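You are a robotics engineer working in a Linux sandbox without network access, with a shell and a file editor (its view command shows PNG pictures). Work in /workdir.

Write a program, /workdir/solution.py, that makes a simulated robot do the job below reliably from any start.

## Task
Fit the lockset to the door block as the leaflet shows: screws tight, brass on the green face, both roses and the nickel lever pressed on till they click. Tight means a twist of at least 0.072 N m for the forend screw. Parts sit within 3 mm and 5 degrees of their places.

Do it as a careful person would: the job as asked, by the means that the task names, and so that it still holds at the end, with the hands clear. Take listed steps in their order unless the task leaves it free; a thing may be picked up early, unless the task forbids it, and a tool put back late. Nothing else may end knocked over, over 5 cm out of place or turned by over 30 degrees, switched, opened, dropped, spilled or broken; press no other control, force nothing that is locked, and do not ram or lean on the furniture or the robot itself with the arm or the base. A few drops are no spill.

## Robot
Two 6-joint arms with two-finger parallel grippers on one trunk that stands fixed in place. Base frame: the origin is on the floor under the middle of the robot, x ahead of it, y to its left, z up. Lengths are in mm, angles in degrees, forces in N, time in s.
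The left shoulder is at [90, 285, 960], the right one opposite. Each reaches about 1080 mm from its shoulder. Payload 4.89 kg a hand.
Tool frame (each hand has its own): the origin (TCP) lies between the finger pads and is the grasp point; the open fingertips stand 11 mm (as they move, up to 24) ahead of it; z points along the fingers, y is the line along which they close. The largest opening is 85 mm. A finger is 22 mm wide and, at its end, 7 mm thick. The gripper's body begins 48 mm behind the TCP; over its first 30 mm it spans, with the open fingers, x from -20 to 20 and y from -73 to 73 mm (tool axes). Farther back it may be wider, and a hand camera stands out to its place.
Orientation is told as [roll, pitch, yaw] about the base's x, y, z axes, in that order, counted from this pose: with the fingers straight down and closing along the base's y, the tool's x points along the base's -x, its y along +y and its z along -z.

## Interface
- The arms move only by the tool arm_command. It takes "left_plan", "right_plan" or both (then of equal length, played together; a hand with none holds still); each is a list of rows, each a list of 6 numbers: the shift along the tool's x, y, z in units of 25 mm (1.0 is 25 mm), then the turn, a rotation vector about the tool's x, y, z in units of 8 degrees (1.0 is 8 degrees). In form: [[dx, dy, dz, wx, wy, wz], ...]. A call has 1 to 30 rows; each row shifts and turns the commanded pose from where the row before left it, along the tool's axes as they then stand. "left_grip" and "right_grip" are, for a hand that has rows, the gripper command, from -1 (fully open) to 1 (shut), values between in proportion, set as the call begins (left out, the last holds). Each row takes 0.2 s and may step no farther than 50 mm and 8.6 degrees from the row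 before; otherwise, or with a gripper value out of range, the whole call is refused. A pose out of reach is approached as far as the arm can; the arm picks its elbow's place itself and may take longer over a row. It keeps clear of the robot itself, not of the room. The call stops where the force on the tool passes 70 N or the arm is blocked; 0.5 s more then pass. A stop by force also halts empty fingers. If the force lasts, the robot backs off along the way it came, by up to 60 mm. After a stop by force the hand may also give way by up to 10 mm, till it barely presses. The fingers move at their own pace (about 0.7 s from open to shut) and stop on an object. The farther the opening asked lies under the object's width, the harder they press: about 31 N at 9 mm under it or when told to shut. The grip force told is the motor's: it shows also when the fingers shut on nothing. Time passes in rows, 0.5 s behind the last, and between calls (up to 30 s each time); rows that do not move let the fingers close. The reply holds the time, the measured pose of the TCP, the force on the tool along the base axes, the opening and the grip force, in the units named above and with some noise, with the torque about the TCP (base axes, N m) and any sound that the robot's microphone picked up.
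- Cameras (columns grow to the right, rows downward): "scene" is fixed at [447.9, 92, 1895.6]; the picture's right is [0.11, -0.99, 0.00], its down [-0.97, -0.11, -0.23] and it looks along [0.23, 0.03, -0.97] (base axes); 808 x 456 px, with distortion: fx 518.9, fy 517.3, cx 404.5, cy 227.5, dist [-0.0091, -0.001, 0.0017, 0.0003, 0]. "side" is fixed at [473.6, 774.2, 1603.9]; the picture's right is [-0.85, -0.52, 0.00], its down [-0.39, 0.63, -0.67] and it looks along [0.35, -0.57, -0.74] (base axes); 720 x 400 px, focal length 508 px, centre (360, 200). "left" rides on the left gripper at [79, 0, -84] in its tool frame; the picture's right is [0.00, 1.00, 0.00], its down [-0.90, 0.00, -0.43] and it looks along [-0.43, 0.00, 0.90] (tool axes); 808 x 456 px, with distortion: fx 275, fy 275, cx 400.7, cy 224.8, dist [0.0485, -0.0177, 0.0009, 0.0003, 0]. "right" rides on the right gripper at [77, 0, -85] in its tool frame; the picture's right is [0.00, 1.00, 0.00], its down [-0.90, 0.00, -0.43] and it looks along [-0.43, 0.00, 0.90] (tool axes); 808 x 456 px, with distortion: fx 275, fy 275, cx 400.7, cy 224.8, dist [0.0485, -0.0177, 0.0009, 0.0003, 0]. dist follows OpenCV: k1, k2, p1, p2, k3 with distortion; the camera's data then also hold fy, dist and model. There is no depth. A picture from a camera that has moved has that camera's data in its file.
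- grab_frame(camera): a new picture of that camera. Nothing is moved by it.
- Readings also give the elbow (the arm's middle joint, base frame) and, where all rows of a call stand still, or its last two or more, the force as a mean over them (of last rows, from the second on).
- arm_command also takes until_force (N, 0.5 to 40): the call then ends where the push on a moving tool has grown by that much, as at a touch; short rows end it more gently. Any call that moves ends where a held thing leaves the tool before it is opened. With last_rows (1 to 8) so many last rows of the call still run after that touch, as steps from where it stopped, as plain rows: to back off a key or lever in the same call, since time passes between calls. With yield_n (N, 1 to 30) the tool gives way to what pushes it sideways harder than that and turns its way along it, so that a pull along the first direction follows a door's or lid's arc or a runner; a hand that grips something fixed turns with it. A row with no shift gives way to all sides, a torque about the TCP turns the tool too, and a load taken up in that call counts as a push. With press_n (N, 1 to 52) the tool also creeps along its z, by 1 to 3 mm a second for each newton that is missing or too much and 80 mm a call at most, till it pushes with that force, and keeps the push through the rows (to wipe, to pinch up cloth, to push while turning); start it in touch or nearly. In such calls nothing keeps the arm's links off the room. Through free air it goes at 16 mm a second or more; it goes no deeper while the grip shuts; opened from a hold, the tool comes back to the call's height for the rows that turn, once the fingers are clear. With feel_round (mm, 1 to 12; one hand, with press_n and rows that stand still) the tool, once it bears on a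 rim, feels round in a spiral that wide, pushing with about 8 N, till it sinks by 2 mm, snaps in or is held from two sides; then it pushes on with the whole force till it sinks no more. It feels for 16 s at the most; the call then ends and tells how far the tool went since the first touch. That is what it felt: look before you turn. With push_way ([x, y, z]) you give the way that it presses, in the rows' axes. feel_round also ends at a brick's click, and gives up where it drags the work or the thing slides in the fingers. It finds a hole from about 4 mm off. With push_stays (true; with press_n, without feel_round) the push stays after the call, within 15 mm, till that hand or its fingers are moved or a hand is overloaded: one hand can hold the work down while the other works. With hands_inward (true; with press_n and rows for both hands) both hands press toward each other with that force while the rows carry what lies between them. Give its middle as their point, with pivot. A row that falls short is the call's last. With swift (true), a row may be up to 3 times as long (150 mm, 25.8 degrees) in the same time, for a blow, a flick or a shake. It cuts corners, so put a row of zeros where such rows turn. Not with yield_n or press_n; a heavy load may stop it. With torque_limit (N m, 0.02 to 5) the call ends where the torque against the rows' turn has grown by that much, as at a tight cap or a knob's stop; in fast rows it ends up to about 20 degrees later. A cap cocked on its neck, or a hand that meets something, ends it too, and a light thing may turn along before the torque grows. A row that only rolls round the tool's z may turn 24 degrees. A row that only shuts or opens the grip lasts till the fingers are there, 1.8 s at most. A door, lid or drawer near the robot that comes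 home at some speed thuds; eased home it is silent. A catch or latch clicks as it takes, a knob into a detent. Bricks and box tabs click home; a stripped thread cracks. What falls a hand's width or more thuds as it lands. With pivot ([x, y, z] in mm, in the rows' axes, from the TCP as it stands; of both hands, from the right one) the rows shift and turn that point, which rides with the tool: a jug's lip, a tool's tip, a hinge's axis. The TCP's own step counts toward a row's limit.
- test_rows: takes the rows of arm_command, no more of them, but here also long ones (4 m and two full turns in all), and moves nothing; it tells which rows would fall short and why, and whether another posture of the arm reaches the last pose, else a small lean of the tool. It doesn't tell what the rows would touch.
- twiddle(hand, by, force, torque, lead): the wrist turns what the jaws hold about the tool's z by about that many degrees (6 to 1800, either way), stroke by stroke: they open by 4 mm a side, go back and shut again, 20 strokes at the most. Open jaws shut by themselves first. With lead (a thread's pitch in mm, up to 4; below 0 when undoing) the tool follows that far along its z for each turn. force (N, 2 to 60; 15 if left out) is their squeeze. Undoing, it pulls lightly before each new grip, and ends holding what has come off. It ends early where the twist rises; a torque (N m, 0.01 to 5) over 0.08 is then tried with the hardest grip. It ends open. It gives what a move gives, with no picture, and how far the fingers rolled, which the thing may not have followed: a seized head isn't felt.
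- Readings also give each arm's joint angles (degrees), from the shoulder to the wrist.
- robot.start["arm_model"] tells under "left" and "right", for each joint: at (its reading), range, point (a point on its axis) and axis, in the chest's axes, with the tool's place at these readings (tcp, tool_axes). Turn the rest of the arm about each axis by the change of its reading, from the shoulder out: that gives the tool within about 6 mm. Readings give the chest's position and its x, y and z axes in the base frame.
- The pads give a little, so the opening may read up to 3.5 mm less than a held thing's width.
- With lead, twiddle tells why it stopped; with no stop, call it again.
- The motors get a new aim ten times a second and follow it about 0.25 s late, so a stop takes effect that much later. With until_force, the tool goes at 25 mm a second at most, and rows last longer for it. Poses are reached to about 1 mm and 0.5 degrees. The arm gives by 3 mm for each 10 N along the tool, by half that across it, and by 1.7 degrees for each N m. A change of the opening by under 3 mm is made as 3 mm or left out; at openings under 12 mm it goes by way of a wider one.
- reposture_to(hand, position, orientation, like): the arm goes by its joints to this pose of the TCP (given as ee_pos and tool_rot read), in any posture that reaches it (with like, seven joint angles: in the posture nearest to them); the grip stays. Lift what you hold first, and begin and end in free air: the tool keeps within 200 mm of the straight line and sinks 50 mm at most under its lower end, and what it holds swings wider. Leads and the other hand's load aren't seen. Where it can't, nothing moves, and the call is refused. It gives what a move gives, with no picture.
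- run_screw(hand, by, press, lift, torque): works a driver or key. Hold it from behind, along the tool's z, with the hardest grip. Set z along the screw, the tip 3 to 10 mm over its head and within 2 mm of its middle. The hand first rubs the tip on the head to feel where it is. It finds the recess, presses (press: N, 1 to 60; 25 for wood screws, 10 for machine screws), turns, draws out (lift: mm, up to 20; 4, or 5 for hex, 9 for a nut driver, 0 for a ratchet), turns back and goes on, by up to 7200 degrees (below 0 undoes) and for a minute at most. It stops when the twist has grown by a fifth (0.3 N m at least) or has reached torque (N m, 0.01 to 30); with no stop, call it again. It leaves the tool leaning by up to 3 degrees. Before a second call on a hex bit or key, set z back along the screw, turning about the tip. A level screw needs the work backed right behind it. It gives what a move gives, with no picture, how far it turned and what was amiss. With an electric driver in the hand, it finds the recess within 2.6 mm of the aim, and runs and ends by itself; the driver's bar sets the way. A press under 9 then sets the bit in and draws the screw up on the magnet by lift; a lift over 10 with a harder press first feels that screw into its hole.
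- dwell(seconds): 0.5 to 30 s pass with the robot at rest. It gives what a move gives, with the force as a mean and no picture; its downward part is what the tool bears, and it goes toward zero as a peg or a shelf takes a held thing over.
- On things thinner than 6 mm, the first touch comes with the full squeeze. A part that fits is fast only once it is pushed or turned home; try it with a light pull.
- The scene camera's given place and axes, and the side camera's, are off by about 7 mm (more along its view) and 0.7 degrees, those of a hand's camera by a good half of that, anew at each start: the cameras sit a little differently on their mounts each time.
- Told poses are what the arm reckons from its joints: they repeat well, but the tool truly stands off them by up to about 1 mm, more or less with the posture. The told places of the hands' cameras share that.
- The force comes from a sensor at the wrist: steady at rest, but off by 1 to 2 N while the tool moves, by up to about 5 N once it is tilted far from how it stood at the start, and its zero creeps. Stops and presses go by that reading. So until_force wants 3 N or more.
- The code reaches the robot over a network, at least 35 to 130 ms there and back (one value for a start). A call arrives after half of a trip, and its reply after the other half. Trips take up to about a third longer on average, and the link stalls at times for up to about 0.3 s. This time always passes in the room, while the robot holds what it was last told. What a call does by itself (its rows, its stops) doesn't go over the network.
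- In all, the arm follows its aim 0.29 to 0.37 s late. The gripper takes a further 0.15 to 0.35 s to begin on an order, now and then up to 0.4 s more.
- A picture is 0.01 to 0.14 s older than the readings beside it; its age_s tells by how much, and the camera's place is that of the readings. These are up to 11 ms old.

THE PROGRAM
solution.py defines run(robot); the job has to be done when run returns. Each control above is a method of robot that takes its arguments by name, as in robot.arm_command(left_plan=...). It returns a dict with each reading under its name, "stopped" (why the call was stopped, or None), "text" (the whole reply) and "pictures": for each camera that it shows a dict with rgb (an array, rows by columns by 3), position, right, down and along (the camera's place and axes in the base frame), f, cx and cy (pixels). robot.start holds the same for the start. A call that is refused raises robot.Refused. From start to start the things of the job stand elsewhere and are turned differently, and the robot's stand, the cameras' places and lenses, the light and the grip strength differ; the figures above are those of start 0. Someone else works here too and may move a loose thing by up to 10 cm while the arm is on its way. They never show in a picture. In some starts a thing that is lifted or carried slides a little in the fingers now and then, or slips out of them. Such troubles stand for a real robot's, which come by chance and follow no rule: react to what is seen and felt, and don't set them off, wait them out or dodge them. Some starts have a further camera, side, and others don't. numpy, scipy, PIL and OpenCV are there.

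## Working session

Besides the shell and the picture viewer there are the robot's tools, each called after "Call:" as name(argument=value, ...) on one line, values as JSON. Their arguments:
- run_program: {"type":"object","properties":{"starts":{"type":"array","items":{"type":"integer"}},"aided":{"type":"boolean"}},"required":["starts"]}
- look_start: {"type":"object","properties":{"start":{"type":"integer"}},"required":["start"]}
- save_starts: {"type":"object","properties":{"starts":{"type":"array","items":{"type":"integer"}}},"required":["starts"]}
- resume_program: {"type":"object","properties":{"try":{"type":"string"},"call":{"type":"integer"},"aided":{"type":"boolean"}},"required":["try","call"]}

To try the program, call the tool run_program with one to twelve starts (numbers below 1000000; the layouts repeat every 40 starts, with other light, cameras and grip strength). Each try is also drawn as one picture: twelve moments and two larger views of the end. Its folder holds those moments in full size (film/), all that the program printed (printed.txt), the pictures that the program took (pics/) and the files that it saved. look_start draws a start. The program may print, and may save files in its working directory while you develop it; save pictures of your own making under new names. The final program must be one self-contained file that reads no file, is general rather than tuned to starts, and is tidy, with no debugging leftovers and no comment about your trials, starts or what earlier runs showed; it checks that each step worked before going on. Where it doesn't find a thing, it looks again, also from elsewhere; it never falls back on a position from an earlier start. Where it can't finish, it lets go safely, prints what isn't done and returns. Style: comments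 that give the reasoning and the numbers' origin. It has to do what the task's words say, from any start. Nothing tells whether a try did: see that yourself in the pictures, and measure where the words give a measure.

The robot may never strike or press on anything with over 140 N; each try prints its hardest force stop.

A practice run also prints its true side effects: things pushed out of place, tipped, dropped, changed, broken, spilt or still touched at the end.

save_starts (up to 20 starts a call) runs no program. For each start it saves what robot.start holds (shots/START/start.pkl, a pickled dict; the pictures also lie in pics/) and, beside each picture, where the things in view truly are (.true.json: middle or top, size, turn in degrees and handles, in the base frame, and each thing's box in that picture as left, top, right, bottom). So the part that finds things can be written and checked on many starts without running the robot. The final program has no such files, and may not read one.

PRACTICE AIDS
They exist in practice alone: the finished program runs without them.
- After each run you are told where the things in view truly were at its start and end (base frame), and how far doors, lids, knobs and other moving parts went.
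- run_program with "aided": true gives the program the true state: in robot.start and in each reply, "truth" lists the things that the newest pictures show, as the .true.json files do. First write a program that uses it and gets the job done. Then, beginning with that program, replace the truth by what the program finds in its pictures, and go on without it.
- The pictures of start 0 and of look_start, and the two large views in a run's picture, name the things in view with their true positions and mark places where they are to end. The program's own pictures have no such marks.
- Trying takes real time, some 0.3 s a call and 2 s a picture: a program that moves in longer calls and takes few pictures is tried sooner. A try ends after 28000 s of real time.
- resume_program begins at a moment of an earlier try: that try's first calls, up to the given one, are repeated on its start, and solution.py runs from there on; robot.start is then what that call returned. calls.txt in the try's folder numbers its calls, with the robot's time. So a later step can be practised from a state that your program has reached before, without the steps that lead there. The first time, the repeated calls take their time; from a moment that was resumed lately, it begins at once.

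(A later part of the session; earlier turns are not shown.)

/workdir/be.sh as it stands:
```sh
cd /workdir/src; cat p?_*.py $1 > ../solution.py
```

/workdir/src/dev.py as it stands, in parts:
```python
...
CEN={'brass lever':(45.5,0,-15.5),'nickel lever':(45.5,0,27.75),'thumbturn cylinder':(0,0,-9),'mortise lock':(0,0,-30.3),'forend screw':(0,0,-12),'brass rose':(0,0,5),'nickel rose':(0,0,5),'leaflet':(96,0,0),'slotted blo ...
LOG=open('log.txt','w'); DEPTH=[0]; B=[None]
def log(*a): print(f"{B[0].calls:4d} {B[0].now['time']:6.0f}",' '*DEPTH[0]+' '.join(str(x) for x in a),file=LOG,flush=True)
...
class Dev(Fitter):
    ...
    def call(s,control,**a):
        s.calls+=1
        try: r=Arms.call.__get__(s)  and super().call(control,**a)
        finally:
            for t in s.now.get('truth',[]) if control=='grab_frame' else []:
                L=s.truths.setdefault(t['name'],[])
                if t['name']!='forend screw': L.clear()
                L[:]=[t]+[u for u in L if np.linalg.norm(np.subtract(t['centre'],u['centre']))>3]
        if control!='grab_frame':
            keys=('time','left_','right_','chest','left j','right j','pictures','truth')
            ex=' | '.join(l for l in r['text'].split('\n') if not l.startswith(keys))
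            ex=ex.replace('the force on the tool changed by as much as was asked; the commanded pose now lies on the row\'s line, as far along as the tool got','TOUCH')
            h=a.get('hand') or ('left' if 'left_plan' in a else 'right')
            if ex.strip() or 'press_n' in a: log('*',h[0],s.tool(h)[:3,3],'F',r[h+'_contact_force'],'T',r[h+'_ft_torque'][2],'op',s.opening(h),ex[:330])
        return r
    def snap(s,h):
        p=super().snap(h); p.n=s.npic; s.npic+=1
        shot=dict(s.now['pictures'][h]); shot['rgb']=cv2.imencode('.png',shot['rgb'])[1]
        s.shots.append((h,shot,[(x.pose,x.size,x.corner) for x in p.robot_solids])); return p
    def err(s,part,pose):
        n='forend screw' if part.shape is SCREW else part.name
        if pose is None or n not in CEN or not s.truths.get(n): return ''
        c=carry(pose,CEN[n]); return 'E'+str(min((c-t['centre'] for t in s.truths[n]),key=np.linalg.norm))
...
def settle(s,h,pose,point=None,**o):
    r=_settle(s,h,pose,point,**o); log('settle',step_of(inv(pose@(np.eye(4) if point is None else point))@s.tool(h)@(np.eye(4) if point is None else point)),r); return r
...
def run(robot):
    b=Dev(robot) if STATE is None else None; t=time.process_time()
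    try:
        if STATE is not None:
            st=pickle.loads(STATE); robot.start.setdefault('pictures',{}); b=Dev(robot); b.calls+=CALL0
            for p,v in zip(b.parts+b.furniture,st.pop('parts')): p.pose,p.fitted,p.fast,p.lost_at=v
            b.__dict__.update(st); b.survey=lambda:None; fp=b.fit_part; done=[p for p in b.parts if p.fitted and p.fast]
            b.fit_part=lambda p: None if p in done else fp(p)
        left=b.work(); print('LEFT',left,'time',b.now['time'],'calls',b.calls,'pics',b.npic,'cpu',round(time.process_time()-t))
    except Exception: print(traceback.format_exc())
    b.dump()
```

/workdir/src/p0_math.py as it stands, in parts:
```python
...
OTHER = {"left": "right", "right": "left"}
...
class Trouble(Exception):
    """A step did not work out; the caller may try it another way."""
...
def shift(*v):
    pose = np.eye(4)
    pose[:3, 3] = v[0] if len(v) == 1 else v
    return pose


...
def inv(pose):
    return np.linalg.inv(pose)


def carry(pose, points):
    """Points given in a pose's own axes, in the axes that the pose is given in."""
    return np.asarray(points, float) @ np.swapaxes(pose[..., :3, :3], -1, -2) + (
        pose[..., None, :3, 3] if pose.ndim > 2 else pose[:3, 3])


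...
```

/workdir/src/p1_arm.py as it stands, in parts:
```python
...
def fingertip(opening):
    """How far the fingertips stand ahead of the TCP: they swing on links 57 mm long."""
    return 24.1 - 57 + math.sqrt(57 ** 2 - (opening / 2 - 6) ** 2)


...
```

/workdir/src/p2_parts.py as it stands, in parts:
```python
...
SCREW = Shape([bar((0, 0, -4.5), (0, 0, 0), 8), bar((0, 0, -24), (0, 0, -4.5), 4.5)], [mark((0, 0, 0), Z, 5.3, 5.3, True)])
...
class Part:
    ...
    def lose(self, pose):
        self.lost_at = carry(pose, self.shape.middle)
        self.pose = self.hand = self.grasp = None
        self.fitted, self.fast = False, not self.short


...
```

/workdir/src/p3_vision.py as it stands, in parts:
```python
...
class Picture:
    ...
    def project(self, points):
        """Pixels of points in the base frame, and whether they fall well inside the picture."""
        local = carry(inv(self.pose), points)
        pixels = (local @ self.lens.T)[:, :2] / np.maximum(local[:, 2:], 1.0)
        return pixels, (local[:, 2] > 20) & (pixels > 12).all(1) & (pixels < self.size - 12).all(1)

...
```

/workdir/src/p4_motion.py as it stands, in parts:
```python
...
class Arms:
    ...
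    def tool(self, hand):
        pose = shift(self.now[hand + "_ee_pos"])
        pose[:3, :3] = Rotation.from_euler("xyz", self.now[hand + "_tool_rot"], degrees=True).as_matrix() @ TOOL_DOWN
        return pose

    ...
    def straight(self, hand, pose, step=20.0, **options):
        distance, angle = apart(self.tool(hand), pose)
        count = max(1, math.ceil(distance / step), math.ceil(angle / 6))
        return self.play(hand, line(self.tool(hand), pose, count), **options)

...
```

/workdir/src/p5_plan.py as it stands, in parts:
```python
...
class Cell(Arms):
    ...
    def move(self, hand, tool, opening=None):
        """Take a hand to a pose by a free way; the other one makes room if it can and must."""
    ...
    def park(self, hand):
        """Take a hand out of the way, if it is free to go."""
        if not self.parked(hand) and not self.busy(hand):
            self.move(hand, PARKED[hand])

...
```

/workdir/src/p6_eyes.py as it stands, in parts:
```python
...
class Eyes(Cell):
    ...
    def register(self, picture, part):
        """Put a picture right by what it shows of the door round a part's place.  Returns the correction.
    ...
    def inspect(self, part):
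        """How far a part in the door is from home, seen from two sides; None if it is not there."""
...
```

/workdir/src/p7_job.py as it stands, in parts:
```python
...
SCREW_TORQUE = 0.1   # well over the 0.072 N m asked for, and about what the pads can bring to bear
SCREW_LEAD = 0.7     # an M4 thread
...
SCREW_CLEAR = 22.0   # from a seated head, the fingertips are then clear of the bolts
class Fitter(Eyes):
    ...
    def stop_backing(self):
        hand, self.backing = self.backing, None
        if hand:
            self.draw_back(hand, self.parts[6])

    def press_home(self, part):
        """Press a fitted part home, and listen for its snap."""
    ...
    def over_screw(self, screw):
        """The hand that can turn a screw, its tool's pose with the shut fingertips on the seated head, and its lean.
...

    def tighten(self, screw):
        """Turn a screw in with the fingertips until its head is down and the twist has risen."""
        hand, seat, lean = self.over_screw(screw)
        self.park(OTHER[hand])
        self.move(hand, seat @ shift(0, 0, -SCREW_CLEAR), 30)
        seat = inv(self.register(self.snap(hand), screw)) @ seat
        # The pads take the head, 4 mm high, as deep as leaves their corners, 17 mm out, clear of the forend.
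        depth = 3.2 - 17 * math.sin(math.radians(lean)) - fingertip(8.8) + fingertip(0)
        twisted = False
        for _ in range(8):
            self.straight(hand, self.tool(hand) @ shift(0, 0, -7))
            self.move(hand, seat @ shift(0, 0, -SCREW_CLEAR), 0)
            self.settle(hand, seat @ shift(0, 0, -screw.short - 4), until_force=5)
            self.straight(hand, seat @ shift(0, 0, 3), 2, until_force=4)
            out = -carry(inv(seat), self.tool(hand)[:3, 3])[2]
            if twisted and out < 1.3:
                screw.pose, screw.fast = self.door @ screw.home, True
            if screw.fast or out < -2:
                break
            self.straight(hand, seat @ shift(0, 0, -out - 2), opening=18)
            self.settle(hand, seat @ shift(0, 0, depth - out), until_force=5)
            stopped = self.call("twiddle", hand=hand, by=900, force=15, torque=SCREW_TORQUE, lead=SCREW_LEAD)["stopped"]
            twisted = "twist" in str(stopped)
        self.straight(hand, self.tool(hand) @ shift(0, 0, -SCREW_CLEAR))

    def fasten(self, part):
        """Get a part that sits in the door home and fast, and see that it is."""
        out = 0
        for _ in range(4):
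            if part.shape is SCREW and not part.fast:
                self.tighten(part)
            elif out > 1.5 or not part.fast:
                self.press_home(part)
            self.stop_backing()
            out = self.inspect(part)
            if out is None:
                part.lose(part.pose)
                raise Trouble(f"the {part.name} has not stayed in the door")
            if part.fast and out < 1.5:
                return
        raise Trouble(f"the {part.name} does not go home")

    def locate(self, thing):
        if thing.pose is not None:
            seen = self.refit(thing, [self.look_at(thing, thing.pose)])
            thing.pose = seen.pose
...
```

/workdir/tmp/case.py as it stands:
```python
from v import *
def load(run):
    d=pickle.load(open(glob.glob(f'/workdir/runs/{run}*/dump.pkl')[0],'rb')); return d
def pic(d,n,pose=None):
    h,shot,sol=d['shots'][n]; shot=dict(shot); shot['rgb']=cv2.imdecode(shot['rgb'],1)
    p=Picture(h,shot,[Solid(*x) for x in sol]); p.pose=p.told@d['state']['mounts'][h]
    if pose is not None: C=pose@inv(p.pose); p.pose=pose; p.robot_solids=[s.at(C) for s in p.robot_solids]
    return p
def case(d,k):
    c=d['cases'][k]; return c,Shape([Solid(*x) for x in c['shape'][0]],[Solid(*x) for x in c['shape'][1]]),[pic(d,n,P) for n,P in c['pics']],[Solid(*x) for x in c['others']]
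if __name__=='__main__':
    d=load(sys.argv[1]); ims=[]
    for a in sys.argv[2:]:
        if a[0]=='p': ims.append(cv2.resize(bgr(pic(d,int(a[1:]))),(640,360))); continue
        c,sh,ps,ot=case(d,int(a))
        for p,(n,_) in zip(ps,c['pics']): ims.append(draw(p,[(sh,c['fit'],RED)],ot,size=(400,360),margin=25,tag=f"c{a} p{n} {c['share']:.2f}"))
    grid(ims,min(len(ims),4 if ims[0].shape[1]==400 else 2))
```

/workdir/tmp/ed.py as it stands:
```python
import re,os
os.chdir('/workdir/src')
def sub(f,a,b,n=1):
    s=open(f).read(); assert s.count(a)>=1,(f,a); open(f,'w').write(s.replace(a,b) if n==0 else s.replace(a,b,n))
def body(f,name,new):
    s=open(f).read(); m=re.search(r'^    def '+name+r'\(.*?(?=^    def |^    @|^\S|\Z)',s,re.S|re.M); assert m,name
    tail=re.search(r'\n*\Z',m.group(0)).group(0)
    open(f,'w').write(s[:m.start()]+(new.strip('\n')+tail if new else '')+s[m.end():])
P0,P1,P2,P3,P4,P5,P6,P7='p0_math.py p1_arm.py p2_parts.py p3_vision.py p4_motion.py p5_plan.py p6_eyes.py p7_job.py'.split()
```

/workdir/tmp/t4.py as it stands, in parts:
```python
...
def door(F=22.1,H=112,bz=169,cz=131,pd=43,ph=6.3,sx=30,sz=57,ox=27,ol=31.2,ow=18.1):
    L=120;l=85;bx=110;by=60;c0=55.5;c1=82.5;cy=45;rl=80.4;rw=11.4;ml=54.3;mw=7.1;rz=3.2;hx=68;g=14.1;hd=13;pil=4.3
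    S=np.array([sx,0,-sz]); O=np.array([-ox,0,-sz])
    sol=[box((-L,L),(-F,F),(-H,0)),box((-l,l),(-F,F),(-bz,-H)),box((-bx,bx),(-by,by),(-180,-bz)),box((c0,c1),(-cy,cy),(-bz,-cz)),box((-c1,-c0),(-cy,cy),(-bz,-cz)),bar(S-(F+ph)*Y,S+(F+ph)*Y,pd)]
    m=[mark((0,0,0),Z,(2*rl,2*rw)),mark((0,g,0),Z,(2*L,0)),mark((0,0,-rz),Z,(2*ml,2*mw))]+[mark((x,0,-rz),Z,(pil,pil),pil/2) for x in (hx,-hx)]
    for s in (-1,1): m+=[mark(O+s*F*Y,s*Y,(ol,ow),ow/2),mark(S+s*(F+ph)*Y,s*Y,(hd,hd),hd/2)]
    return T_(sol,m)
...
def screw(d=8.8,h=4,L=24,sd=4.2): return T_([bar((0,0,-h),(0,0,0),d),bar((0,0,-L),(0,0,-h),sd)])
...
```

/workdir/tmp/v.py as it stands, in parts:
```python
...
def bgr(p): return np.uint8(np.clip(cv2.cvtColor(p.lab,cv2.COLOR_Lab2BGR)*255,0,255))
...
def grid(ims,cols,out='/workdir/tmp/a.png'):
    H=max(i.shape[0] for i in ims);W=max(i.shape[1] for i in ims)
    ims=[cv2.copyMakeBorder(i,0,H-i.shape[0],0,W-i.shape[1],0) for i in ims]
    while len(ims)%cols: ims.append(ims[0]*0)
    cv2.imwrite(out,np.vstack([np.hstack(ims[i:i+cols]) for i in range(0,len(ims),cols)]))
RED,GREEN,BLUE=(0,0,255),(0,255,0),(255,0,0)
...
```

View /workdir/tmp/a.png

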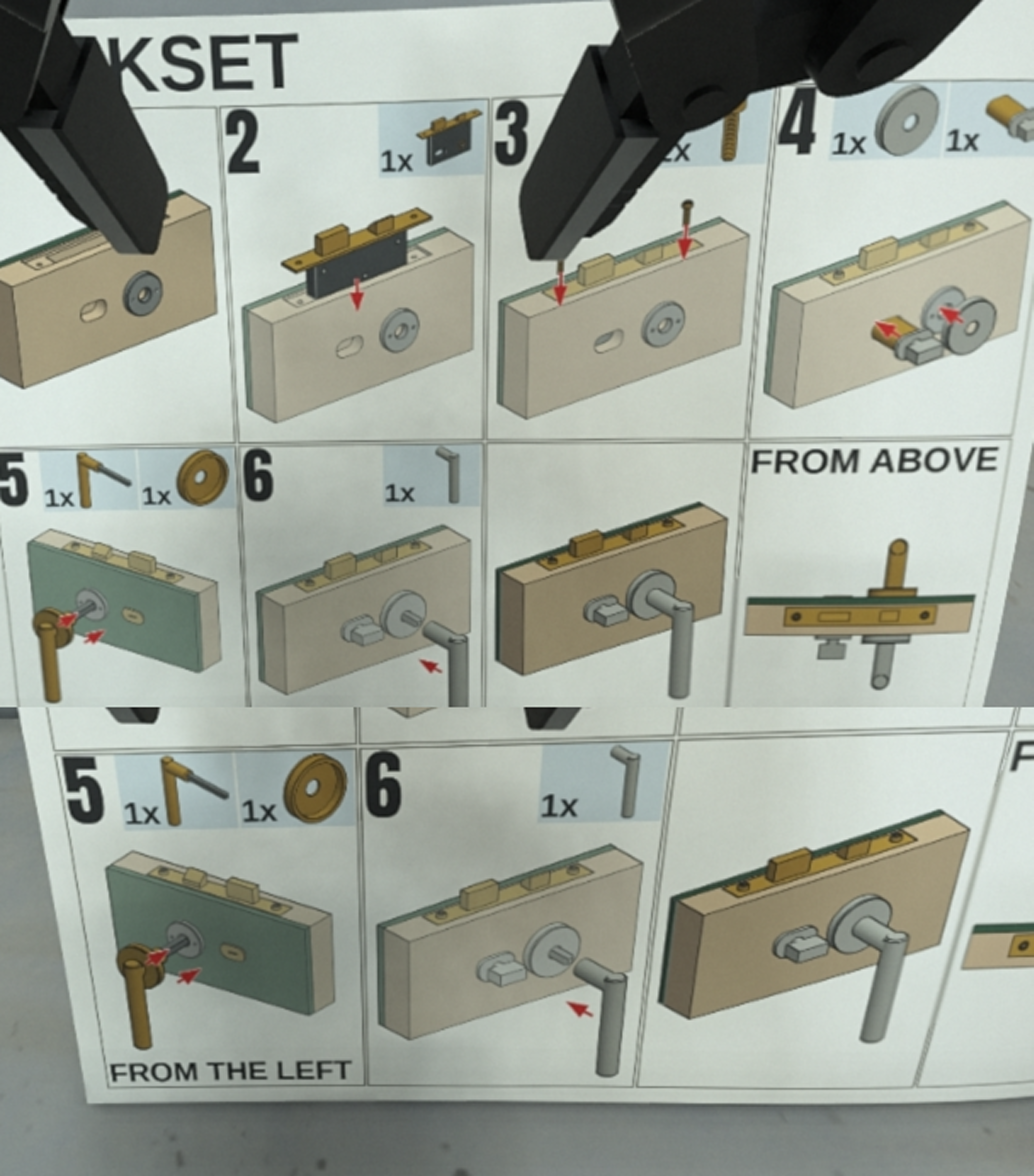

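```bash
cd /workdir/tmp; grep -h -i "grip" ../runs/02[78]_*/printed.txt | head -30 | cut -c1-150; cat > e1.py <<'E'
from ed import *
body(P7,'tighten','''
    def tighten(self, screw):
        """Turn a screw in with the fingertips until its head is down and the twist has risen, twice running."""
        hand, seat, lean = self.over_screw(screw)
        self.park(OTHER[hand])
        self.move(hand, seat @ shift(0, 0, -SCREW_CLEAR), 30)
        seat = inv(self.register(self.snap(hand), screw)) @ seat
        # The pads take the head, 4 mm high, as deep as leaves their corners, 17 mm out, clear of the forend.
        depth = 3.0 - 17 * math.sin(math.radians(lean)) - fingertip(8.8) + fingertip(0)
        twists = 0
        for _ in range(9):
            # The shut fingertips feel how high the head stands.
            self.move(hand, seat @ shift(0, 0, -SCREW_CLEAR), 0)
            self.settle(hand, seat @ shift(0, 0, -screw.short - 4), until_force=5)
            self.straight(hand, seat @ shift(0, 0, 3), 2, until_force=4)
            out = -carry(inv(seat), self.tool(hand)[:3, 3])[2]
            self.straight(hand, seat @ shift(0, 0, -out - 2), opening=18)
            if out < -2:
                break
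            self.settle(hand, seat @ shift(0, 0, depth - max(out, 0)), until_force=5)
            stopped = self.call("twiddle", hand=hand, by=900, force=15, torque=SCREW_TORQUE, lead=SCREW_LEAD)["stopped"]
            twists = twists + 1 if "twist" in str(stopped) else 0
            self.straight(hand, self.tool(hand) @ shift(0, 0, -10))
            if twists > 1 and out < 1.3:
                screw.pose, screw.fast = self.door @ screw.home, True
                break
        self.straight(hand, self.tool(hand) @ shift(0, 0, -SCREW_CLEAR))
''')
body(P7,'fasten','''
    def fasten(self, part):
        """Get a part that sits in the door home and fast, and see that it is."""
        out, most = 0, 2.3 if part in self.parts[6:] else 1.5   # the levers have 1.5 mm of play between them
        for tries in range(4):
            if part.shape is SCREW and not part.fast:
                self.tighten(part)
            elif part.shape is not SCREW and (out > most or not part.fast):
                self.press_home(part)
            self.stop_backing()
            out = self.inspect(part)
            if out is None:
                part.lose(part.pose)
                raise Trouble(f"the {part.name} has not stayed in the door")
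            # What is home and does not snap under three full presses has snapped before.
            part.fast |= part.shape is not SCREW and tries > 1 and out < most - 0.5
            if part.fast and out < most:
                return
        raise Trouble(f"the {part.name} does not go home")
''')
sub('dev.py',"""    except Exception: print(traceback.format_exc())
""","""        if b.truths:
            b.call('grab_frame',camera='scene'); bad=[]
            for p in b.parts:
                e=b.err(p,b.door@p.home); v=np.array([float(x) for x in e[2:-1].split()]) if e else np.ones(3)*99
                if np.linalg.norm(v)>2.9: bad.append(p.name+e)
            print('OFF',bad,'grip',max(GRIP,default=0))
    except Exception: print(traceback.format_exc())
""")
sub('dev.py',"LOG=open(","GRIP=[]; LOG=open(")
sub('dev.py',"            if ex.strip() or","            GRIP.append(r[h+'_grip_force'])\n            if ex.strip() or")
E
python e1.py; cd ..; sh be.sh dev.py
```

```text
brass lever grip 30.6 18.7
nickel lever grip 32.8 18.9
brass lever grip 33.4 18.9
nickel lever grip 35.9 18.8
brass lever grip 35.7 18.8
nickel lever grip 35.9 18.8
brass lever grip 36.0 18.8
nickel lever grip 39.1 18.8
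brass lever grip 38.7 18.8
nickel lever grip 42.6 18.8
brass lever grip 42.9 18.8
nickel lever grip 41.3 18.8
brass lever grip 41.5 18.8
brass lever grip 38.4 18.9
nickel lever grip 36.5 18.8
brass lever grip 36.7 18.8
nickel lever grip 39.4 18.8
brass lever grip 39.2 18.8
grip 27.5
grip 32.3
grip 24.9
grip 29.8
grip 21.4
grip 30.7
grip 34.1
grip 34.0
grip 27.6
grip 27.2
grip 35.2
grip 28.9
```

Call:
run_program(starts=[1,2,3,4], aided=true)

```text
start 1: the program ran to its end; ended at 905 s after 284 calls; force stops 0; side effects: none; picture: runs/036_start1/film.png
truly, at the start (base frame, mm): mortise lock middle [855.0, 77.0, 780.0], turned -82.0 degrees; brass lever middle [650.0, 178.0, 729.0], turned 5.0 degrees; thumbturn cylinder middle [753.0, -203.0, 757.0], turned -39.0 degrees; forend screw middle [789.0, -388.0, 723.0], turned -135.0 degrees; forend screw middle [729.0, -18.0, 723.0], turned -159.0 degrees; brass rose middle [929.0, -69.0, 725.0], turned 1.0 degrees; nickel rose middle [589.0, -145.0, 725.0], turned -114.0 degrees; nickel lever middle [690.0, -525.0, 729.0], turned -116.0 degrees; drilled block middle [680.0, -300.0, 729.0], turned -90.0 degrees; electric cross screwdriver middle [964.0, -339.0, 879.0], turned -73.0 degrees; way bar (green end pushed in: it drives in; red: o middle [959.0, -341.0, 828.0], slid to 5.0 (shut -5.0, open 5.0); cross screwdriver middle [990.0, -419.0, 821.0], turned -73.0 degrees; electric cross screwdriver shaft middle [964.0, -339.0, 775.0], turned to -0.0 degrees (shut 0.0, open 360.0)
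truly, at the end (base frame, mm): mortise lock middle [770.0, -120.0, 869.0], turned -90.0 degrees; brass lever middle [650.0, 178.0, 729.0], turned 5.0 degrees; thumbturn cylinder middle [753.0, -203.0, 757.0], turned -39.0 degrees; forend screw middle [789.0, -388.0, 723.0], turned -135.0 degrees; brass rose middle [929.0, -69.0, 725.0], turned 1.0 degrees; nickel rose middle [589.0, -145.0, 725.0], turned -114.0 degrees; nickel lever middle [690.0, -525.0, 729.0], turned -116.0 degrees
truly, parts that move: way bar (green end pushed in: it drives in; red: o slides from -5 (shut) to 5 (open) mm: 5 at the start, 5 to 5 on the way, 5 at the end; electric cross screwdriver shaft turns from 0 (shut) to 360 (open) degrees: -0 at the start, -0 to -0 on the way, -0 at the end
Trouble: the mortise lock has slipped out of the left hand.
Trouble: the far forend screw has not stayed in the door.
Trouble: the far forend screw is nowhere to be seen.
Trouble: the far forend screw is nowhere to be seen.
Trouble: the far forend screw is nowhere to be seen.
Trouble: the far forend screw is nowhere to be seen.
Trouble: the far forend screw is nowhere to be seen.
LEFT ['far forend screw', 'near forend screw', 'nickel rose', 'thumbturn cylinder', 'brass rose', 'brass lever', 'nickel lever'] time 904.6 calls 283 pics 94 cpu 67
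OFF ['near forend screwE[-135.8   -1.    -0.4]', 'nickel roseE[211.2  -3.2 118.1]', 'thumbturn cylinderE[-9.8 68.9 86.1]', 'brass roseE[-128.7  -25.   118.1]', 'brass leverE[ 150.2 -282.5   68.6]', 'nickel leverE[110.2 344.1  68.6]'] grip 33.3

start 2: the program ran to its end; ended at 437 s after 162 calls; force stops 0; side effects: lk drivers power was pushed out of place; picture: runs/036_start2/film.png
truly, at the start (base frame, mm): mortise lock middle [861.0, 215.0, 780.0], turned -92.0 degrees; brass lever middle [705.0, 365.0, 729.0], turned 0.0 degrees; thumbturn cylinder middle [756.0, -111.0, 757.0], turned -23.0 degrees; forend screw middle [650.0, 191.0, 723.0], turned 75.0 degrees; forend screw middle [683.0, 184.0, 723.0], turned 150.0 degrees; brass rose middle [930.0, 421.0, 725.0], turned -124.0 degrees; nickel rose middle [617.0, 23.0, 725.0], turned -92.0 degrees; nickel lever middle [672.0, -291.0, 729.0], turned -80.0 degrees
truly, at the end (base frame, mm): mortise lock middle [770.0, 80.0, 869.0], turned -90.0 degrees; brass lever middle [705.0, 365.0, 729.0], turned 0.0 degrees; thumbturn cylinder middle [756.0, -111.0, 757.0], turned -23.0 degrees; forend screw middle [862.0, -103.0, 723.0], turned 102.0 degrees; forend screw middle [683.0, 184.0, 723.0], turned 150.0 degrees; brass rose middle [930.0, 421.0, 725.0], turned -124.0 degrees; nickel rose middle [617.0, 23.0, 725.0], turned -92.0 degrees; nickel lever middle [672.0, -291.0, 729.0], turned -80.0 degrees
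truly, parts that move: way bar (green end pushed in: it drives in; red: o slides from -5 (shut) to 5 (open) mm: 5 at the start, 5 to 5 on the way, 5 at the end; electric cross screwdriver shaft turns from 0 (shut) to 360 (open) degrees: -0 at the start, -51.9 to -0 on the way, -50.1 at the end
Trouble: the mortise lock has slipped out of the left hand.
Trouble: the far forend screw is not so held that it can be put home.
Trouble: the far forend screw is not so held that it can be put home.
Trouble: the far forend screw is not so held that it can be put home.
Trouble: the far forend screw is not so held that it can be put home.
Trouble: the far forend screw has slipped out of the right hand.
Trouble: the far forend screw is not so held that it can be put home.
LEFT ['far forend screw', 'near forend screw', 'nickel rose', 'thumbturn cylinder', 'brass rose', 'brass lever', 'nickel lever'] time 436.9 calls 161 pics 43 cpu 57
OFF ['far forend screwE[  0.9   1.6 -35.4]', 'near forend screwE[-135.1    1.7  -35.4]', 'nickel roseE[182.9  30.5 117.1]', 'thumbturn cylinderE[-13.1 178.6  85.1]', 'brass roseE[-130.1 -313.3  117.1]', 'brass leverE[  94.9 -267.8   67.6]', 'nickel leverE[127.8 311.8  67.6]'] grip 36.3

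start 3: the program ran to its end; ended at 1070 s after 408 calls; force stops 0; side effects: none; picture: runs/036_start3/film.png
truly, at the start (base frame, mm): mortise lock middle [798.0, 259.0, 780.0], turned -79.0 degrees; brass lever middle [632.0, 318.0, 729.0], turned -9.0 degrees; thumbturn cylinder middle [764.0, -264.0, 757.0], turned -57.0 degrees; forend screw middle [770.0, -77.0, 723.0], turned -139.0 degrees; forend screw middle [883.0, -86.0, 723.0], turned -48.0 degrees; brass rose middle [804.0, 383.0, 725.0], turned 177.0 degrees; nickel rose middle [817.0, 119.0, 725.0], turned -117.0 degrees; nickel lever middle [580.0, -350.0, 729.0], turned -105.0 degrees; drilled block middle [630.0, -150.0, 729.0], turned -90.0 degrees
truly, at the end (base frame, mm): mortise lock middle [722.0, 207.0, 755.0], turned -106.0 degrees; brass lever middle [632.0, 318.0, 729.0], turned -9.0 degrees; thumbturn cylinder middle [764.0, -264.0, 757.0], turned -57.0 degrees; forend screw middle [770.0, -77.0, 723.0], turned -139.0 degrees; forend screw middle [883.0, -86.0, 723.0], turned -48.0 degrees; brass rose middle [804.0, 383.0, 725.0], turned 177.0 degrees; nickel rose middle [817.0, 119.0, 725.0], turned -117.0 degrees; nickel lever middle [580.0, -350.0, 729.0], turned -105.0 degrees
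truly, parts that move: way bar (green end pushed in: it drives in; red: o slides from -5 (shut) to 5 (open) mm: 5 at the start, 5 to 5 on the way, 5 at the end; electric cross screwdriver shaft turns from 0 (shut) to 360 (open) degrees: -0 at the start, -0 to -0 on the way, -0 at the end
Trouble: the mortise lock has slipped out of the left hand.
Trouble: the mortise lock is nowhere to be seen.
Trouble: the mortise lock is nowhere to be seen.
Trouble: the mortise lock is nowhere to be seen.
Trouble: the mortise lock is nowhere to be seen.
Trouble: the mortise lock is nowhere to be seen.
LEFT ['mortise lock', 'far forend screw', 'near forend screw', 'nickel rose', 'thumbturn cylinder', 'brass rose', 'brass lever', 'nickel lever'] time 1070.1 calls 407 pics 183 cpu 168
OFF ['mortise lockE[  -1.4 -176.6  114.4]', 'far forend screwE[ 18.6 107.5 168.7]', 'near forend screwE[-117.4  107.3  168.7]', 'nickel roseE[ -66.4 -115.6  118.2]', 'thumbturn cylinderE[-70.4 281.3  86.2]', 'brass roseE[ -53.5 -325.4  118.2]', 'brass leverE[ 118.6 -270.9   68.7]', 'nickel leverE[170.7 320.6  68.7]'] grip 36.4

start 4: the program ran to its end; ended at 905 s after 278 calls; force stops 0; side effects: none; picture: runs/036_start4/film.png
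truly, at the start (base frame, mm): mortise lock middle [866.0, 225.0, 780.0], turned -91.0 degrees; brass lever middle [731.0, 344.0, 729.0], turned 1.0 degrees; thumbturn cylinder middle [769.0, -13.0, 757.0], turned -140.0 degrees; forend screw middle [621.0, 19.0, 723.0], turned -110.0 degrees; forend screw middle [678.0, 180.0, 723.0], turned -161.0 degrees; brass rose middle [889.0, 355.0, 725.0], turned -175.0 degrees; nickel rose middle [601.0, -161.0, 725.0], turned 112.0 degrees; nickel lever middle [771.0, -196.0, 729.0], turned -113.0 degrees
truly, at the end (base frame, mm): mortise lock middle [770.0, 80.0, 869.0], turned -90.0 degrees; brass lever middle [731.0, 344.0, 729.0], turned 1.0 degrees; thumbturn cylinder middle [769.0, -13.0, 757.0], turned -140.0 degrees; forend screw middle [838.0, 80.0, 892.0], turned -21.0 degrees; forend screw middle [678.0, 180.0, 723.0], turned -161.0 degrees; brass rose middle [889.0, 355.0, 725.0], turned -175.0 degrees; nickel rose middle [601.0, -161.0, 725.0], turned 112.0 degrees; nickel lever middle [771.0, -196.0, 729.0], turned -113.0 degrees
truly, parts that move: way bar (green end pushed in: it drives in; red: o slides from -5 (shut) to 5 (open) mm: 5 at the start, 5 to 5 on the way, 5 at the end; electric cross screwdriver shaft turns from 0 (shut) to 360 (open) degrees: -0 at the start, -0 to -0 on the way, -0 at the end
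Trouble: the far forend screw is not so held that it can be put home.
Trouble: the far forend screw has slipped out of the right hand.
Trouble: the far forend screw has not stayed in the door.
Trouble: the far forend screw is nowhere to be seen.
Trouble: the far forend screw is nowhere to be seen.
Trouble: the far forend screw is nowhere to be seen.
LEFT ['far forend screw', 'near forend screw', 'nickel rose', 'thumbturn cylinder', 'brass rose', 'brass lever', 'nickel lever'] time 904.5 calls 277 pics 76 cpu 71
OFF ['near forend screwE[-136.     0.6    0.2]', 'nickel roseE[199.  214.4 118.7]', 'thumbturn cylinderE[-26.   80.5  86.7]', 'brass roseE[ -89.  -247.4  118.7]', 'brass leverE[  69.  -246.9   69.2]', 'nickel leverE[ 28.9 216.7  69.2]'] grip 39.5
```

```bash
cd /workdir; cat > lg <<'E'
#!/bin/sh
# lg RUN_startK [from] [to] : log without the routine lines
awk -v a=${2:-0} -v b=${3:-99999} '$1>=a && $1<=b' /workdir/runs/$1/log.txt | grep -v -E ' (cand|settle|reg |grip |> clear_way|> aim|> fasten|> inspect|> press_home)' | sed -E 's/ +/ /g; s/stopped in row [0-9]+ \((left|right) hand\): //; s/forend //; s/\[ /[/g' | cut -c1-${W:-170}
E
chmod +x lg; ./lg 036_start1 38 175
```

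```text
 38 98 seek leaflet 16 [996.6 177.6 724.8] E[0.5 -0.5 -130.3]
 38 98 seek tool block 16 [978.1 -382.2 719.4] 
 38 98 seek slotted block 16 [856.2 76.5 719.4] E[1.2 -0.5 -0.6]
 38 98 seek drilled block 16 [680.1 -300.7 718.6] E[0.1 -0.7 -1.4]
 38 98 seek brass lever 16 [604.2 188.4 729.3] E[1. -0.7 0.3]
 38 98 seek nickel lever 16 [734.2 -497.1 729.5] E[-0.9 -0.5 0.5]
 38 98 seek thumbturn cylinder 16 [753. -203.4 765.9] E[0.1 -0.4 -0.1]
 38 98 seek nickel rose 16 [588.7 -147. 720.2] E[-0.3 -2. 0.2]
 38 98 seek brass rose 16 [929.8 -69.7 719.3] E[0.8 -0.7 -0.7]
 38 98 seek far screw 16 [730.5 -6.8 724.2] E[0.5 -0.7 -0.2]
 38 98 seek near screw 16 [796.8 -381.2 724.7] E[-0.5 -1.8 0.3]
 38 98 > fit_part mortise lock
 38 98 chain 21.5 l
 38 98 > take mortise lock left G(w10 z[0.34, 0.0, -0.94] f1) [856.1 76.5 810.2]
 41 121 refit slotted block c0 [pic16l] Fit([856.3 76.7 719.5] 0.95 n128) E[1.2 -0.3 -0.5]
 41 121 refit brass rose c1 [pic16l] Fit([930.3 -69.5 719.3] 0.93 n72) E[1.3 -0.5 -0.7]
 41 121 refit mortise lock c2 [pic16l] Fit([857.5 76.9 809.9] 0.79 n243) E[2.5 -0.1 -0.4]
 45 127 ! fit_part the mortise lock has slipped out of the left hand
 45 127 > fit_part mortise lock
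 45 127 > find mortise lock
 49 139 refit slotted block c3 [pic17l pic18l] Fit([854.8 76.2 719.1] 0.92 n179) E[0.7 0.2 -0.9]
 49 139 refit far screw c4 [pic17l pic18l] Fit([730. -6.8 724. ] 0.81 n72) E[0.1 -0.7 -0.4]
 49 139 refit thumbturn cylinder c5 [pic17l pic18l] Fit([870.1 -320.4 766. ] 0.55 n13) E[117.1 -117.4 0. ]
 49 139 refit brass rose c6 [pic17l pic18l] Fit([930.4 -69.9 718.8] 0.93 n109) E[1.4 -0.9 -1.2]
 49 139 seek mortise lock 2 [856. 76.1 810.1] E[-0.3 0.2 -0.2]
 49 139 chain 21.5 l
 49 139 > take mortise lock left G(w10 z[0.34, 0.0, -0.94] f1) [856. 76.1 810.1]
 51 143 refit slotted block c7 [pic19l] Fit([854.6 76.5 719.5] 0.96 n128) E[0.6 0.5 -0.5]
 51 143 refit brass rose c8 [pic19l] Fit([930.3 -69.5 719.3] 0.93 n72) E[1.3 -0.5 -0.7]
 51 143 refit mortise lock c9 [pic19l] Fit([857.7 76.7 810.1] 0.80 n249) E[1.6 0.6 -0.2]
 55 150 chain 21.5 l
 55 150 > insert mortise lock
 59 158 gauge c12 [pic20r pic21l] 0.76 n679 step [-1.5 0.3 0.8 0.7 -0. 0.3] rel [-1.8 -2.2 93.5 1.1 0.1 0.6] E[0.4 -0.6 -0.2]
 63 171 * l [747. -120.3 926.6] F [-0.9, 1.1, -3.2] T 0.04 op 10.1 TOUCH
 63 171 push mortise lock [770.4 -120. 899.4] 8 = 0.3
 64 173 push mortise lock [770.4 -120. 899.4] 14 = 0.3
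 70 184 inspect c15 0.2 0.77 n328 E[0.2 -1. 0.5] [[770.0, -120.0, 869.0]]
 70 184 > fit_part far screw
 70 184 chain 15.4 l
 70 184 chain 15.5 r
 70 184 chain 2.8 r
 70 184 chain 14.1 l
 70 184 chain 15.4 l
 70 184 > take far screw left G(w9 z[-0.97, 0.0, -0.24] f1) [730.5 -6.8 724.2]
 72 189 refit slotted block c16 [pic24l] Fit([854.8 76.5 720.4] 0.93 n114) E[0.8 0.7 0.4]
 72 189 refit nickel rose c17 [pic24l] Fit([542.7 -42.4 730.4] 0.55 n101) E[-46.3 102.6 0.4]
 72 189 refit thumbturn cylinder c18 [pic24l] Fit([753. -203.4 765.9] 0.00 n0) E[0.1 -0.4 -0.1]
 72 189 refit brass rose c19 [pic24l] Fit([931.1 -69.5 719.7] 0.86 n73) E[2.1 -0.5 -0.3]
 72 189 refit far screw c20 [pic24l] Fit([730.4 -6.7 724.2] 0.80 n40) E[0.6 -0.6 -0.2]
 75 195 * l [730.4 -2.3 745.3] F [0.0, 0.3, 1.7] T -0.02 op 17.1 TOUCH
 78 200 chain 15.4 l
 78 200 > insert far screw
 83 213 gauge c23 [pic25r pic26l] 0.78 n82 step [0.5 -0.3 -0.5 -1.6 -1.2 -0. ] rel [0.1 0.3 33.6 -1.5 -0.9 -0.3] E[0.1 -0.8 -0.8]
 88 223 * l [832.6 -100.6 916.2] F [-1.4, -1.2, 0.5] T 0.29 op 8.8 TOUCH
 88 223 push far screw [838.5 -120.2 903.8] 4 = 5.8
 90 226 > tighten far screw
 90 226 over_screw far screw = [right [838.2 -121.1 927.4] 0.0]
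 96 241 * r [837.1 -122.2 933.2] F [-0.6, -0.1, 1.1] T -0.01 op 0.0 TOUCH
 99 306 * r [837.2 -120.6 928. ] F [0.1, -0.1, 0.2] T -0.02 op 14.7 fingers rolled: 900.0 | strokes: 7
 103 312 * r [838.3 -122. 931.4] F [-0.4, -0.1, 1.5] T -0.01 op 0.0 TOUCH
 107 379 * r [837.4 -121.2 925.8] F [0.0, 0.1, 0.2] T -0.01 op 14.7 fingers rolled: 900.0 | strokes: 7
 112 386 * r [838.4 -121.4 929.2] F [-0.9, 0.2, 1.4] T -0.02 op 0.0 TOUCH
 116 429 * r [837.7 -120.7 925.4] F [-0.1, -0.3, 0.3] T -0.02 op 15.7 fingers rolled: 367.0 | strokes: 5 | stopped: the twist at the wrist rose to the torque asked for
 120 435 * r [837.4 -120.9 928.6] F [-0.9, -0.4, 0.8] T -0.03 op 0.0 TOUCH
 123 502 * r [838.1 -120.9 925.2] F [0.1, -0.4, 0.1] T -0.03 op 14.3 fingers rolled: 512.0 | strokes: 8 | stopped: the twist at the wrist rose to the torque asked for
 129 513 inspect c27 None 0.00 n0 E[0.2 -1.1 -0.4] []
 129 513 ! fasten the far screw has not stayed in the door
 129 513 ! fit_part the far screw has not stayed in the door
 129 513 > fit_part far screw
 129 513 > find far screw
 134 524 inspect c30 None 0.54 n53 []
 139 538 refit slotted block c31 [pic32l pic33l] Fit([854.2 76.5 719.3] 0.98 n90) E[0.4 0.5 -0.7]
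 139 538 refit drilled block c32 [pic32l pic33l] Fit([679.6 -301.3 718.7] 0.96 n83) E[-0.5 -1.3 -1.3]
 139 538 refit thumbturn cylinder c33 [pic32l pic33l] Fit([753.1 -204. 766. ] 0.79 n94) E[0.2 -1. 0. ]
 139 538 refit brass rose c34 [pic32l pic33l] Fit([930. -69.4 719.3] 0.93 n72) E[1. -0.4 -0.7]
 139 538 seek far screw 2 None 
 143 547 seek far screw 4 None 
 157 584 seek far screw 9 None 
 164 603 seek far screw 12 None 
 164 603 ! find the far screw is nowhere to be seen
 164 603 ! fit_part the far screw is nowhere to be seen
 164 603 > fit_part far screw
 164 603 > find far screw
 168 614 inspect c37 None 0.41 n53 []
 173 627 refit slotted block c38 [pic46l pic47l] Fit([854.4 76.3 719.4] 0.94 n179) E[0.5 0.3 -0.6]
 173 627 refit drilled block c39 [pic46l pic47l] Fit([679.9 -301.3 718.7] 0.96 n65) E[-0.1 -1.3 -1.3]
 173 627 refit nickel rose c40 [pic46l pic47l] Fit([479.7 -122.3 720. ] 0.64 n34) E[-109.3 22.7 0. ]
 173 627 refit thumbturn cylinder c41 [pic46l pic47l] Fit([753.1 -203.7 766.1] 0.74 n93) E[0.1 -0.7 0.1]
 173 627 refit brass rose c42 [pic46l pic47l] Fit([930.1 -69.4 719.3] 0.89 n118) E[1. -0.3 -0.7]
 173 627 seek far screw 2 None 
```

```bash
cd /workdir; ./lg 036_start2 38 175 | grep -v -E 'refit (slotted|drilled|tool|brass|nickel|thumb)|seek (leaf|tool|slot|dril|brass|nick|thumb)'; ./lg 036_start3 38 75 | grep -v -E 'refit (drilled|tool|brass|nickel|thumb)|seek (leaf|tool|dril|brass|nick|thumb)'; cd tmp; python - <<'E'
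from case import *
d=load('036_start1'); ims=[]
c=d['cases'][27]; print(c['pose'][:3,3],[n for n,_ in c['pics']])
for k in (27,30):
  c,sh,ps,ot=case(d,k)
  for p in ps:
    im=bgr(p); u=p.project(c['pose'][None,:3,3])[0][0]; cv2.circle(im,tuple(np.int32(u)),20,RED,1); ims.append(cv2.resize(im,(640,360)))
grid(ims,2)
E
```

```text
 43 123 seek far screw 18 [682.4 173. 723.4] E[0. 0.9 -0.9]
 43 123 seek near screw 18 [637.3 191.2 723.6] E[-0.9 1.4 -0.7]
 43 123 > fit_part mortise lock
 43 123 chain 22.0 l
 43 123 > take mortise lock left G(w10 z[0.0, 0.0, -1.0] f1) [861.9 216.4 808.3]
 46 141 refit mortise lock c2 [pic18l] Fit([861.8 216.3 808.3] 0.80 n323) E[0.9 1.2 -2. ]
 50 148 ! fit_part the mortise lock has slipped out of the left hand
 50 148 > fit_part mortise lock
 50 148 > find mortise lock
 54 159 refit far screw c4 [pic19l pic20l] Fit([682.1 173.4 723.5] 0.86 n70) E[0. 1.3 -0.9]
 54 159 refit near screw c5 [pic19l pic20l] Fit([637.5 190. 723.7] 0.75 n64) E[-0.8 1.4 -0.6]
 54 159 seek mortise lock 2 [859.2 217.4 809.8] E[0.6 1. -0.5]
 54 159 chain 22.0 l
 54 159 > take mortise lock left G(w10 z[0.0, 0.0, -1.0] f1) [859.2 217.4 809.8]
 56 163 refit mortise lock c8 [pic21l] Fit([860. 217.2 808.5] 0.84 n320) E[1.2 0.9 -1.8]
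 60 170 chain 22.0 l
 60 170 > insert mortise lock
 64 178 gauge c11 [pic22r pic23l] 0.79 n632 step [-0.4 1. 0.5 0.5 0.2 0.1] rel [-1. 0.3 92.8 0.3 0.1 0.1] E[-0.2 1.1 -1. ]
 68 192 * l [746.4 80.1 923.9] F [-0.1, 0.1, -4.0] T 0.01 op 9.9 TOUCH
 68 192 push mortise lock [769.7 81.4 898.7] 8 = 0.1
 69 193 push mortise lock [769.7 81.4 898.7] 14 = 0.1
 76 211 inspect c14 0.4 0.82 n332 E[-0.1 0.6 -0.4] [[770.0, 80.0, 869.0]]
 76 211 > fit_part far screw
 76 211 chain -inf 
 76 211 chain 15.3 r
 76 211 chain 12.9 r
 76 211 chain 4.0 r
 76 211 chain 12.9 r
 76 211 > take far screw right G(w9 z[-0.97, 0.0, -0.24] f1) [637.3 191.2 723.6]
 78 218 refit near screw c16 [pic26r] Fit([567.1 268.5 725. ] 0.58 n54) E[-82.7 65.6 0.7]
 78 218 refit far screw c19 [pic26r] Fit([638.7 188.6 723.5] 0.70 n54) E[0.5 -0.4 -0.9]
 81 224 * r [634.8 188.1 744.1] F [0.0, -0.3, 1.7] T 0.03 op 16.4 TOUCH
 84 228 chain 12.9 r
 84 228 > insert far screw
 88 239 gauge c22 [pic27l pic28r] 0.81 n75 step [0.9 0.6 2. 0.4 1.1 -0.1] rel [0.9 -1.4 35.3 0.5 0.3 0.1] E[-0.6 0.1 -1.1]
 89 243 ! aim the far screw is not so held that it can be put home
 89 243 ! insert the far screw is not so held that it can be put home
 89 243 ! fit_part the far screw is not so held that it can be put home
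 89 243 > fit_part far screw
 89 243 chain -inf 
 89 243 > lay_down far screw
 89 243 chain 12.9 r
 89 243 chain 12.9 r
 89 243 chain 12.9 r
 89 243 chain 12.9 r
 89 243 chain 12.9 r
 89 243 chain 12.9 r
 89 243 chain 12.9 r
 89 243 chain 11.9 r
 89 243 chain 12.9 r
 89 243 chain 12.9 r
 89 243 chain 12.9 r
 89 243 chain 12.9 r
 90 254 > put far screw [867. -99.6 724. ]
 91 257 * r [866.2 -102.2 744.4] F [-0.5, 0.5, 1.8] T 0.0 op 8.8 the right forearm leant on something, up to 5 N | TOUCH
 93 259 chain 12.9 r
 93 259 > take far screw right G(w9 z[-0.97, 0.0, -0.24] f1) [867.5 -100. 724. ]
 95 261 refit far screw c24 [pic29r] Fit([868.6 -99.5 724. ] 0.65 n53) E[-0.9 -1.1 -0.4]
 98 267 * r [865.9 -102.7 744. ] F [-0.2, -0.2, 2.0] T 0.02 op 16.8 TOUCH
 101 271 chain 12.9 r
 101 271 > insert far screw
 105 282 gauge c27 [pic30l pic31r] 0.79 n78 step [0.9 0.6 1.2 0. 0.4 -0.1] rel [0.6 -0.2 33.9 0.2 -0.3 0.2] E[-0.4 -0.1 -0.5]
 106 287 ! aim the far screw is not so held that it can be put home
 106 287 ! insert the far screw is not so held that it can be put home
 106 287 ! fit_part the far screw is not so held that it can be put home
 106 287 > fit_part far screw
 106 287 chain -inf 
 106 287 > lay_down far screw
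 106 287 chain 12.9 r
 106 287 chain 12.9 r
 106 287 chain 12.9 r
 106 287 chain 12.9 r
 106 287 chain 12.9 r
 106 287 chain 12.9 r
 106 287 chain 12.9 r
 106 287 chain 12.9 r
 106 287 chain 12.9 r
 106 287 chain 12.9 r
 106 287 chain 12.9 r
 106 287 chain 12.9 r
 107 297 > put far screw [827.4 -62.1 724. ]
 108 299 * r [824.5 -63.5 744.2] F [-0.4, -0.2, 1.9] T 0.03 op 8.8 TOUCH
 110 302 chain 12.9 r
 110 302 > take far screw right G(w9 z[-0.97, 0.0, -0.24] f1) [827.4 -62.5 724. ]
 112 304 refit far screw c29 [pic32r] Fit([830.1 -62.5 724. ] 0.70 n53) E[-0.1 -0.3 -0.4]
 117 313 chain 12.9 r
 117 313 > insert far screw
 121 324 gauge c32 [pic33l pic34r] 0.78 n75 step [0.9 0.4 2.2 0.5 0.7 -0.1] rel [0.2 -0.4 34.1 0.6 0.2 0.2] E[-0.4 0.4 -0.3]
 122 328 ! aim the far screw is not so held that it can be put home
 122 328 ! insert the far screw is not so held that it can be put home
 122 328 ! fit_part the far screw is not so held that it can be put home
 122 328 > fit_part far screw
 122 328 chain -inf 
 122 328 > lay_down far screw
 122 328 chain 12.9 r
 122 328 chain 12.9 r
 122 328 chain 12.9 r
 122 328 chain 12.9 r
 122 328 chain 12.9 r
 122 328 chain 11.0 r
 122 328 chain 12.9 r
 122 328 chain 11.2 r
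 122 328 chain 9.4 r
 122 328 chain 12.9 r
 122 328 chain 12.9 r
 122 328 chain 12.9 r
 123 339 > put far screw [852.8 -85.8 724. ]
 124 342 * r [852.7 -88.4 744.3] F [-0.8, 0.5, 1.6] T 0.0 op 8.8 TOUCH
 126 344 chain 12.9 r
 126 344 > take far screw right G(w9 z[-0.97, 0.0, -0.24] f1) [853.5 -86.4 724. ]
 128 346 refit near screw c33 [pic35r] Fit([682.4 173. 723.4] 0.00 n0) E[0. 0.9 -0.9]
 128 346 refit far screw c35 [pic35r] Fit([855.3 -85. 724. ] 0.78 n54) E[-0. -1.1 -0.4]
 133 355 chain 12.9 r
 133 355 > insert far screw
 137 366 gauge c38 [pic36l pic37r] 0.80 n77 step [1.5 0.4 1.9 -0.3 2.5 -0. ] rel [1.2 0.2 33.6 -0.1 1.7 -0. ] E[-0.1 0.7 -0.8]
 138 370 ! aim the far screw is not so held that it can be put home
 138 370 ! insert the far screw is not so held that it can be put home
 138 370 ! fit_part the far screw is not so held that it can be put home
 138 370 > fit_part far screw
 138 370 chain -inf 
 138 370 > lay_down far screw
 138 370 chain 12.9 r
 138 370 chain 12.9 r
 138 370 chain 12.9 r
 138 370 chain 12.9 r
 138 370 chain 12.9 r
 138 370 chain 12.9 r
 138 370 chain 12.9 r
 138 370 chain 12.9 r
 138 370 chain 12.9 r
 138 370 chain 12.9 r
 138 370 chain 12.9 r
 138 370 chain 12.9 r
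 139 380 ! lay_down the far screw has slipped out of the right hand
 139 380 ! fit_part the far screw has slipped out of the right hand
 139 380 > fit_part far screw
 139 380 > find far screw
 143 391 seek far screw 2 [837.9 -127.8 723.7] E[-0.6 -0.8 -0.7]
 143 391 chain 12.9 r
 143 391 > take far screw right G(w9 z[-0.97, 0.0, -0.24] f1) [837.9 -127.8 723.7]
 145 395 refit far screw c44 [pic40r] Fit([837.7 -127.4 723.5] 0.80 n54) E[-0.6 -0.5 -0.9]
 148 401 * r [836.4 -131.1 744.3] F [-0.1, 0.4, 1.4] T 0.01 op 16.8 TOUCH
 151 405 chain 12.9 r
 151 405 > insert far screw
 155 416 gauge c47 [pic41l pic42r] 0.84 n76 step [0.7 0.5 2.1 -0.4 1.6 -0.1] rel [1.5 -0.4 34.4 -0.3 1.1 -0.1] E[0.1 0.5 -1. ]
 156 421 ! aim the far screw is not so held that it can be put home
 156 421 ! insert the far screw is not so held that it can be put home
 156 421 ! fit_part the far screw is not so held that it can be put home
 156 421 > lay_down far screw
 157 426 > put far screw [848.4 -107. 724. ]
 158 429 * r [846.2 -108.7 744.4] F [0.1, -0.1, 2.1] T 0.02 op 8.8 TOUCH
 161 437 > put_back
 38 91 seek slotted block 16 [799. 259.8 719.5] E[1. 0.8 -0.5]
 43 112 seek far screw 18 [766.9 -65. 724.8] E[0.4 0.6 0.4]
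 43 112 seek near screw 18 [872.8 -88.9 724.3] E[1.1 0.7 -0.1]
 43 112 > fit_part mortise lock
 43 112 chain 22.0 l
 43 112 > take mortise lock left G(w10 z[0.0, 0.0, -1.0] f1) [799.1 259.8 810.3]
 46 130 refit slotted block c0 [pic18l] Fit([799.1 259.2 719.8] 0.91 n102) E[1. 0.2 -0.2]
 46 130 refit mortise lock c4 [pic18l] Fit([799.6 259.2 809.9] 0.82 n245) E[1.6 0.5 -0.4]
 50 136 chain 22.0 l
 50 136 > insert mortise lock
 51 138 ! aim the mortise lock has slipped out of the left hand
 51 138 ! insert the mortise lock has slipped out of the left hand
 51 138 ! fit_part the mortise lock has slipped out of the left hand
 51 138 > fit_part mortise lock
 51 138 > find mortise lock
 55 148 refit slotted block c5 [pic19l pic20l] Fit([800. 267.5 719.7] 0.83 n203) E[1.1 0.5 -0.3]
 55 148 refit far screw c6 [pic19l pic20l] Fit([766.9 -65. 724.8] 0.00 n0) E[0.4 0.6 0.4]
 67 178 seek mortise lock 8 None 
[ 838.23 -121.12  903.59] [28, 29]
```

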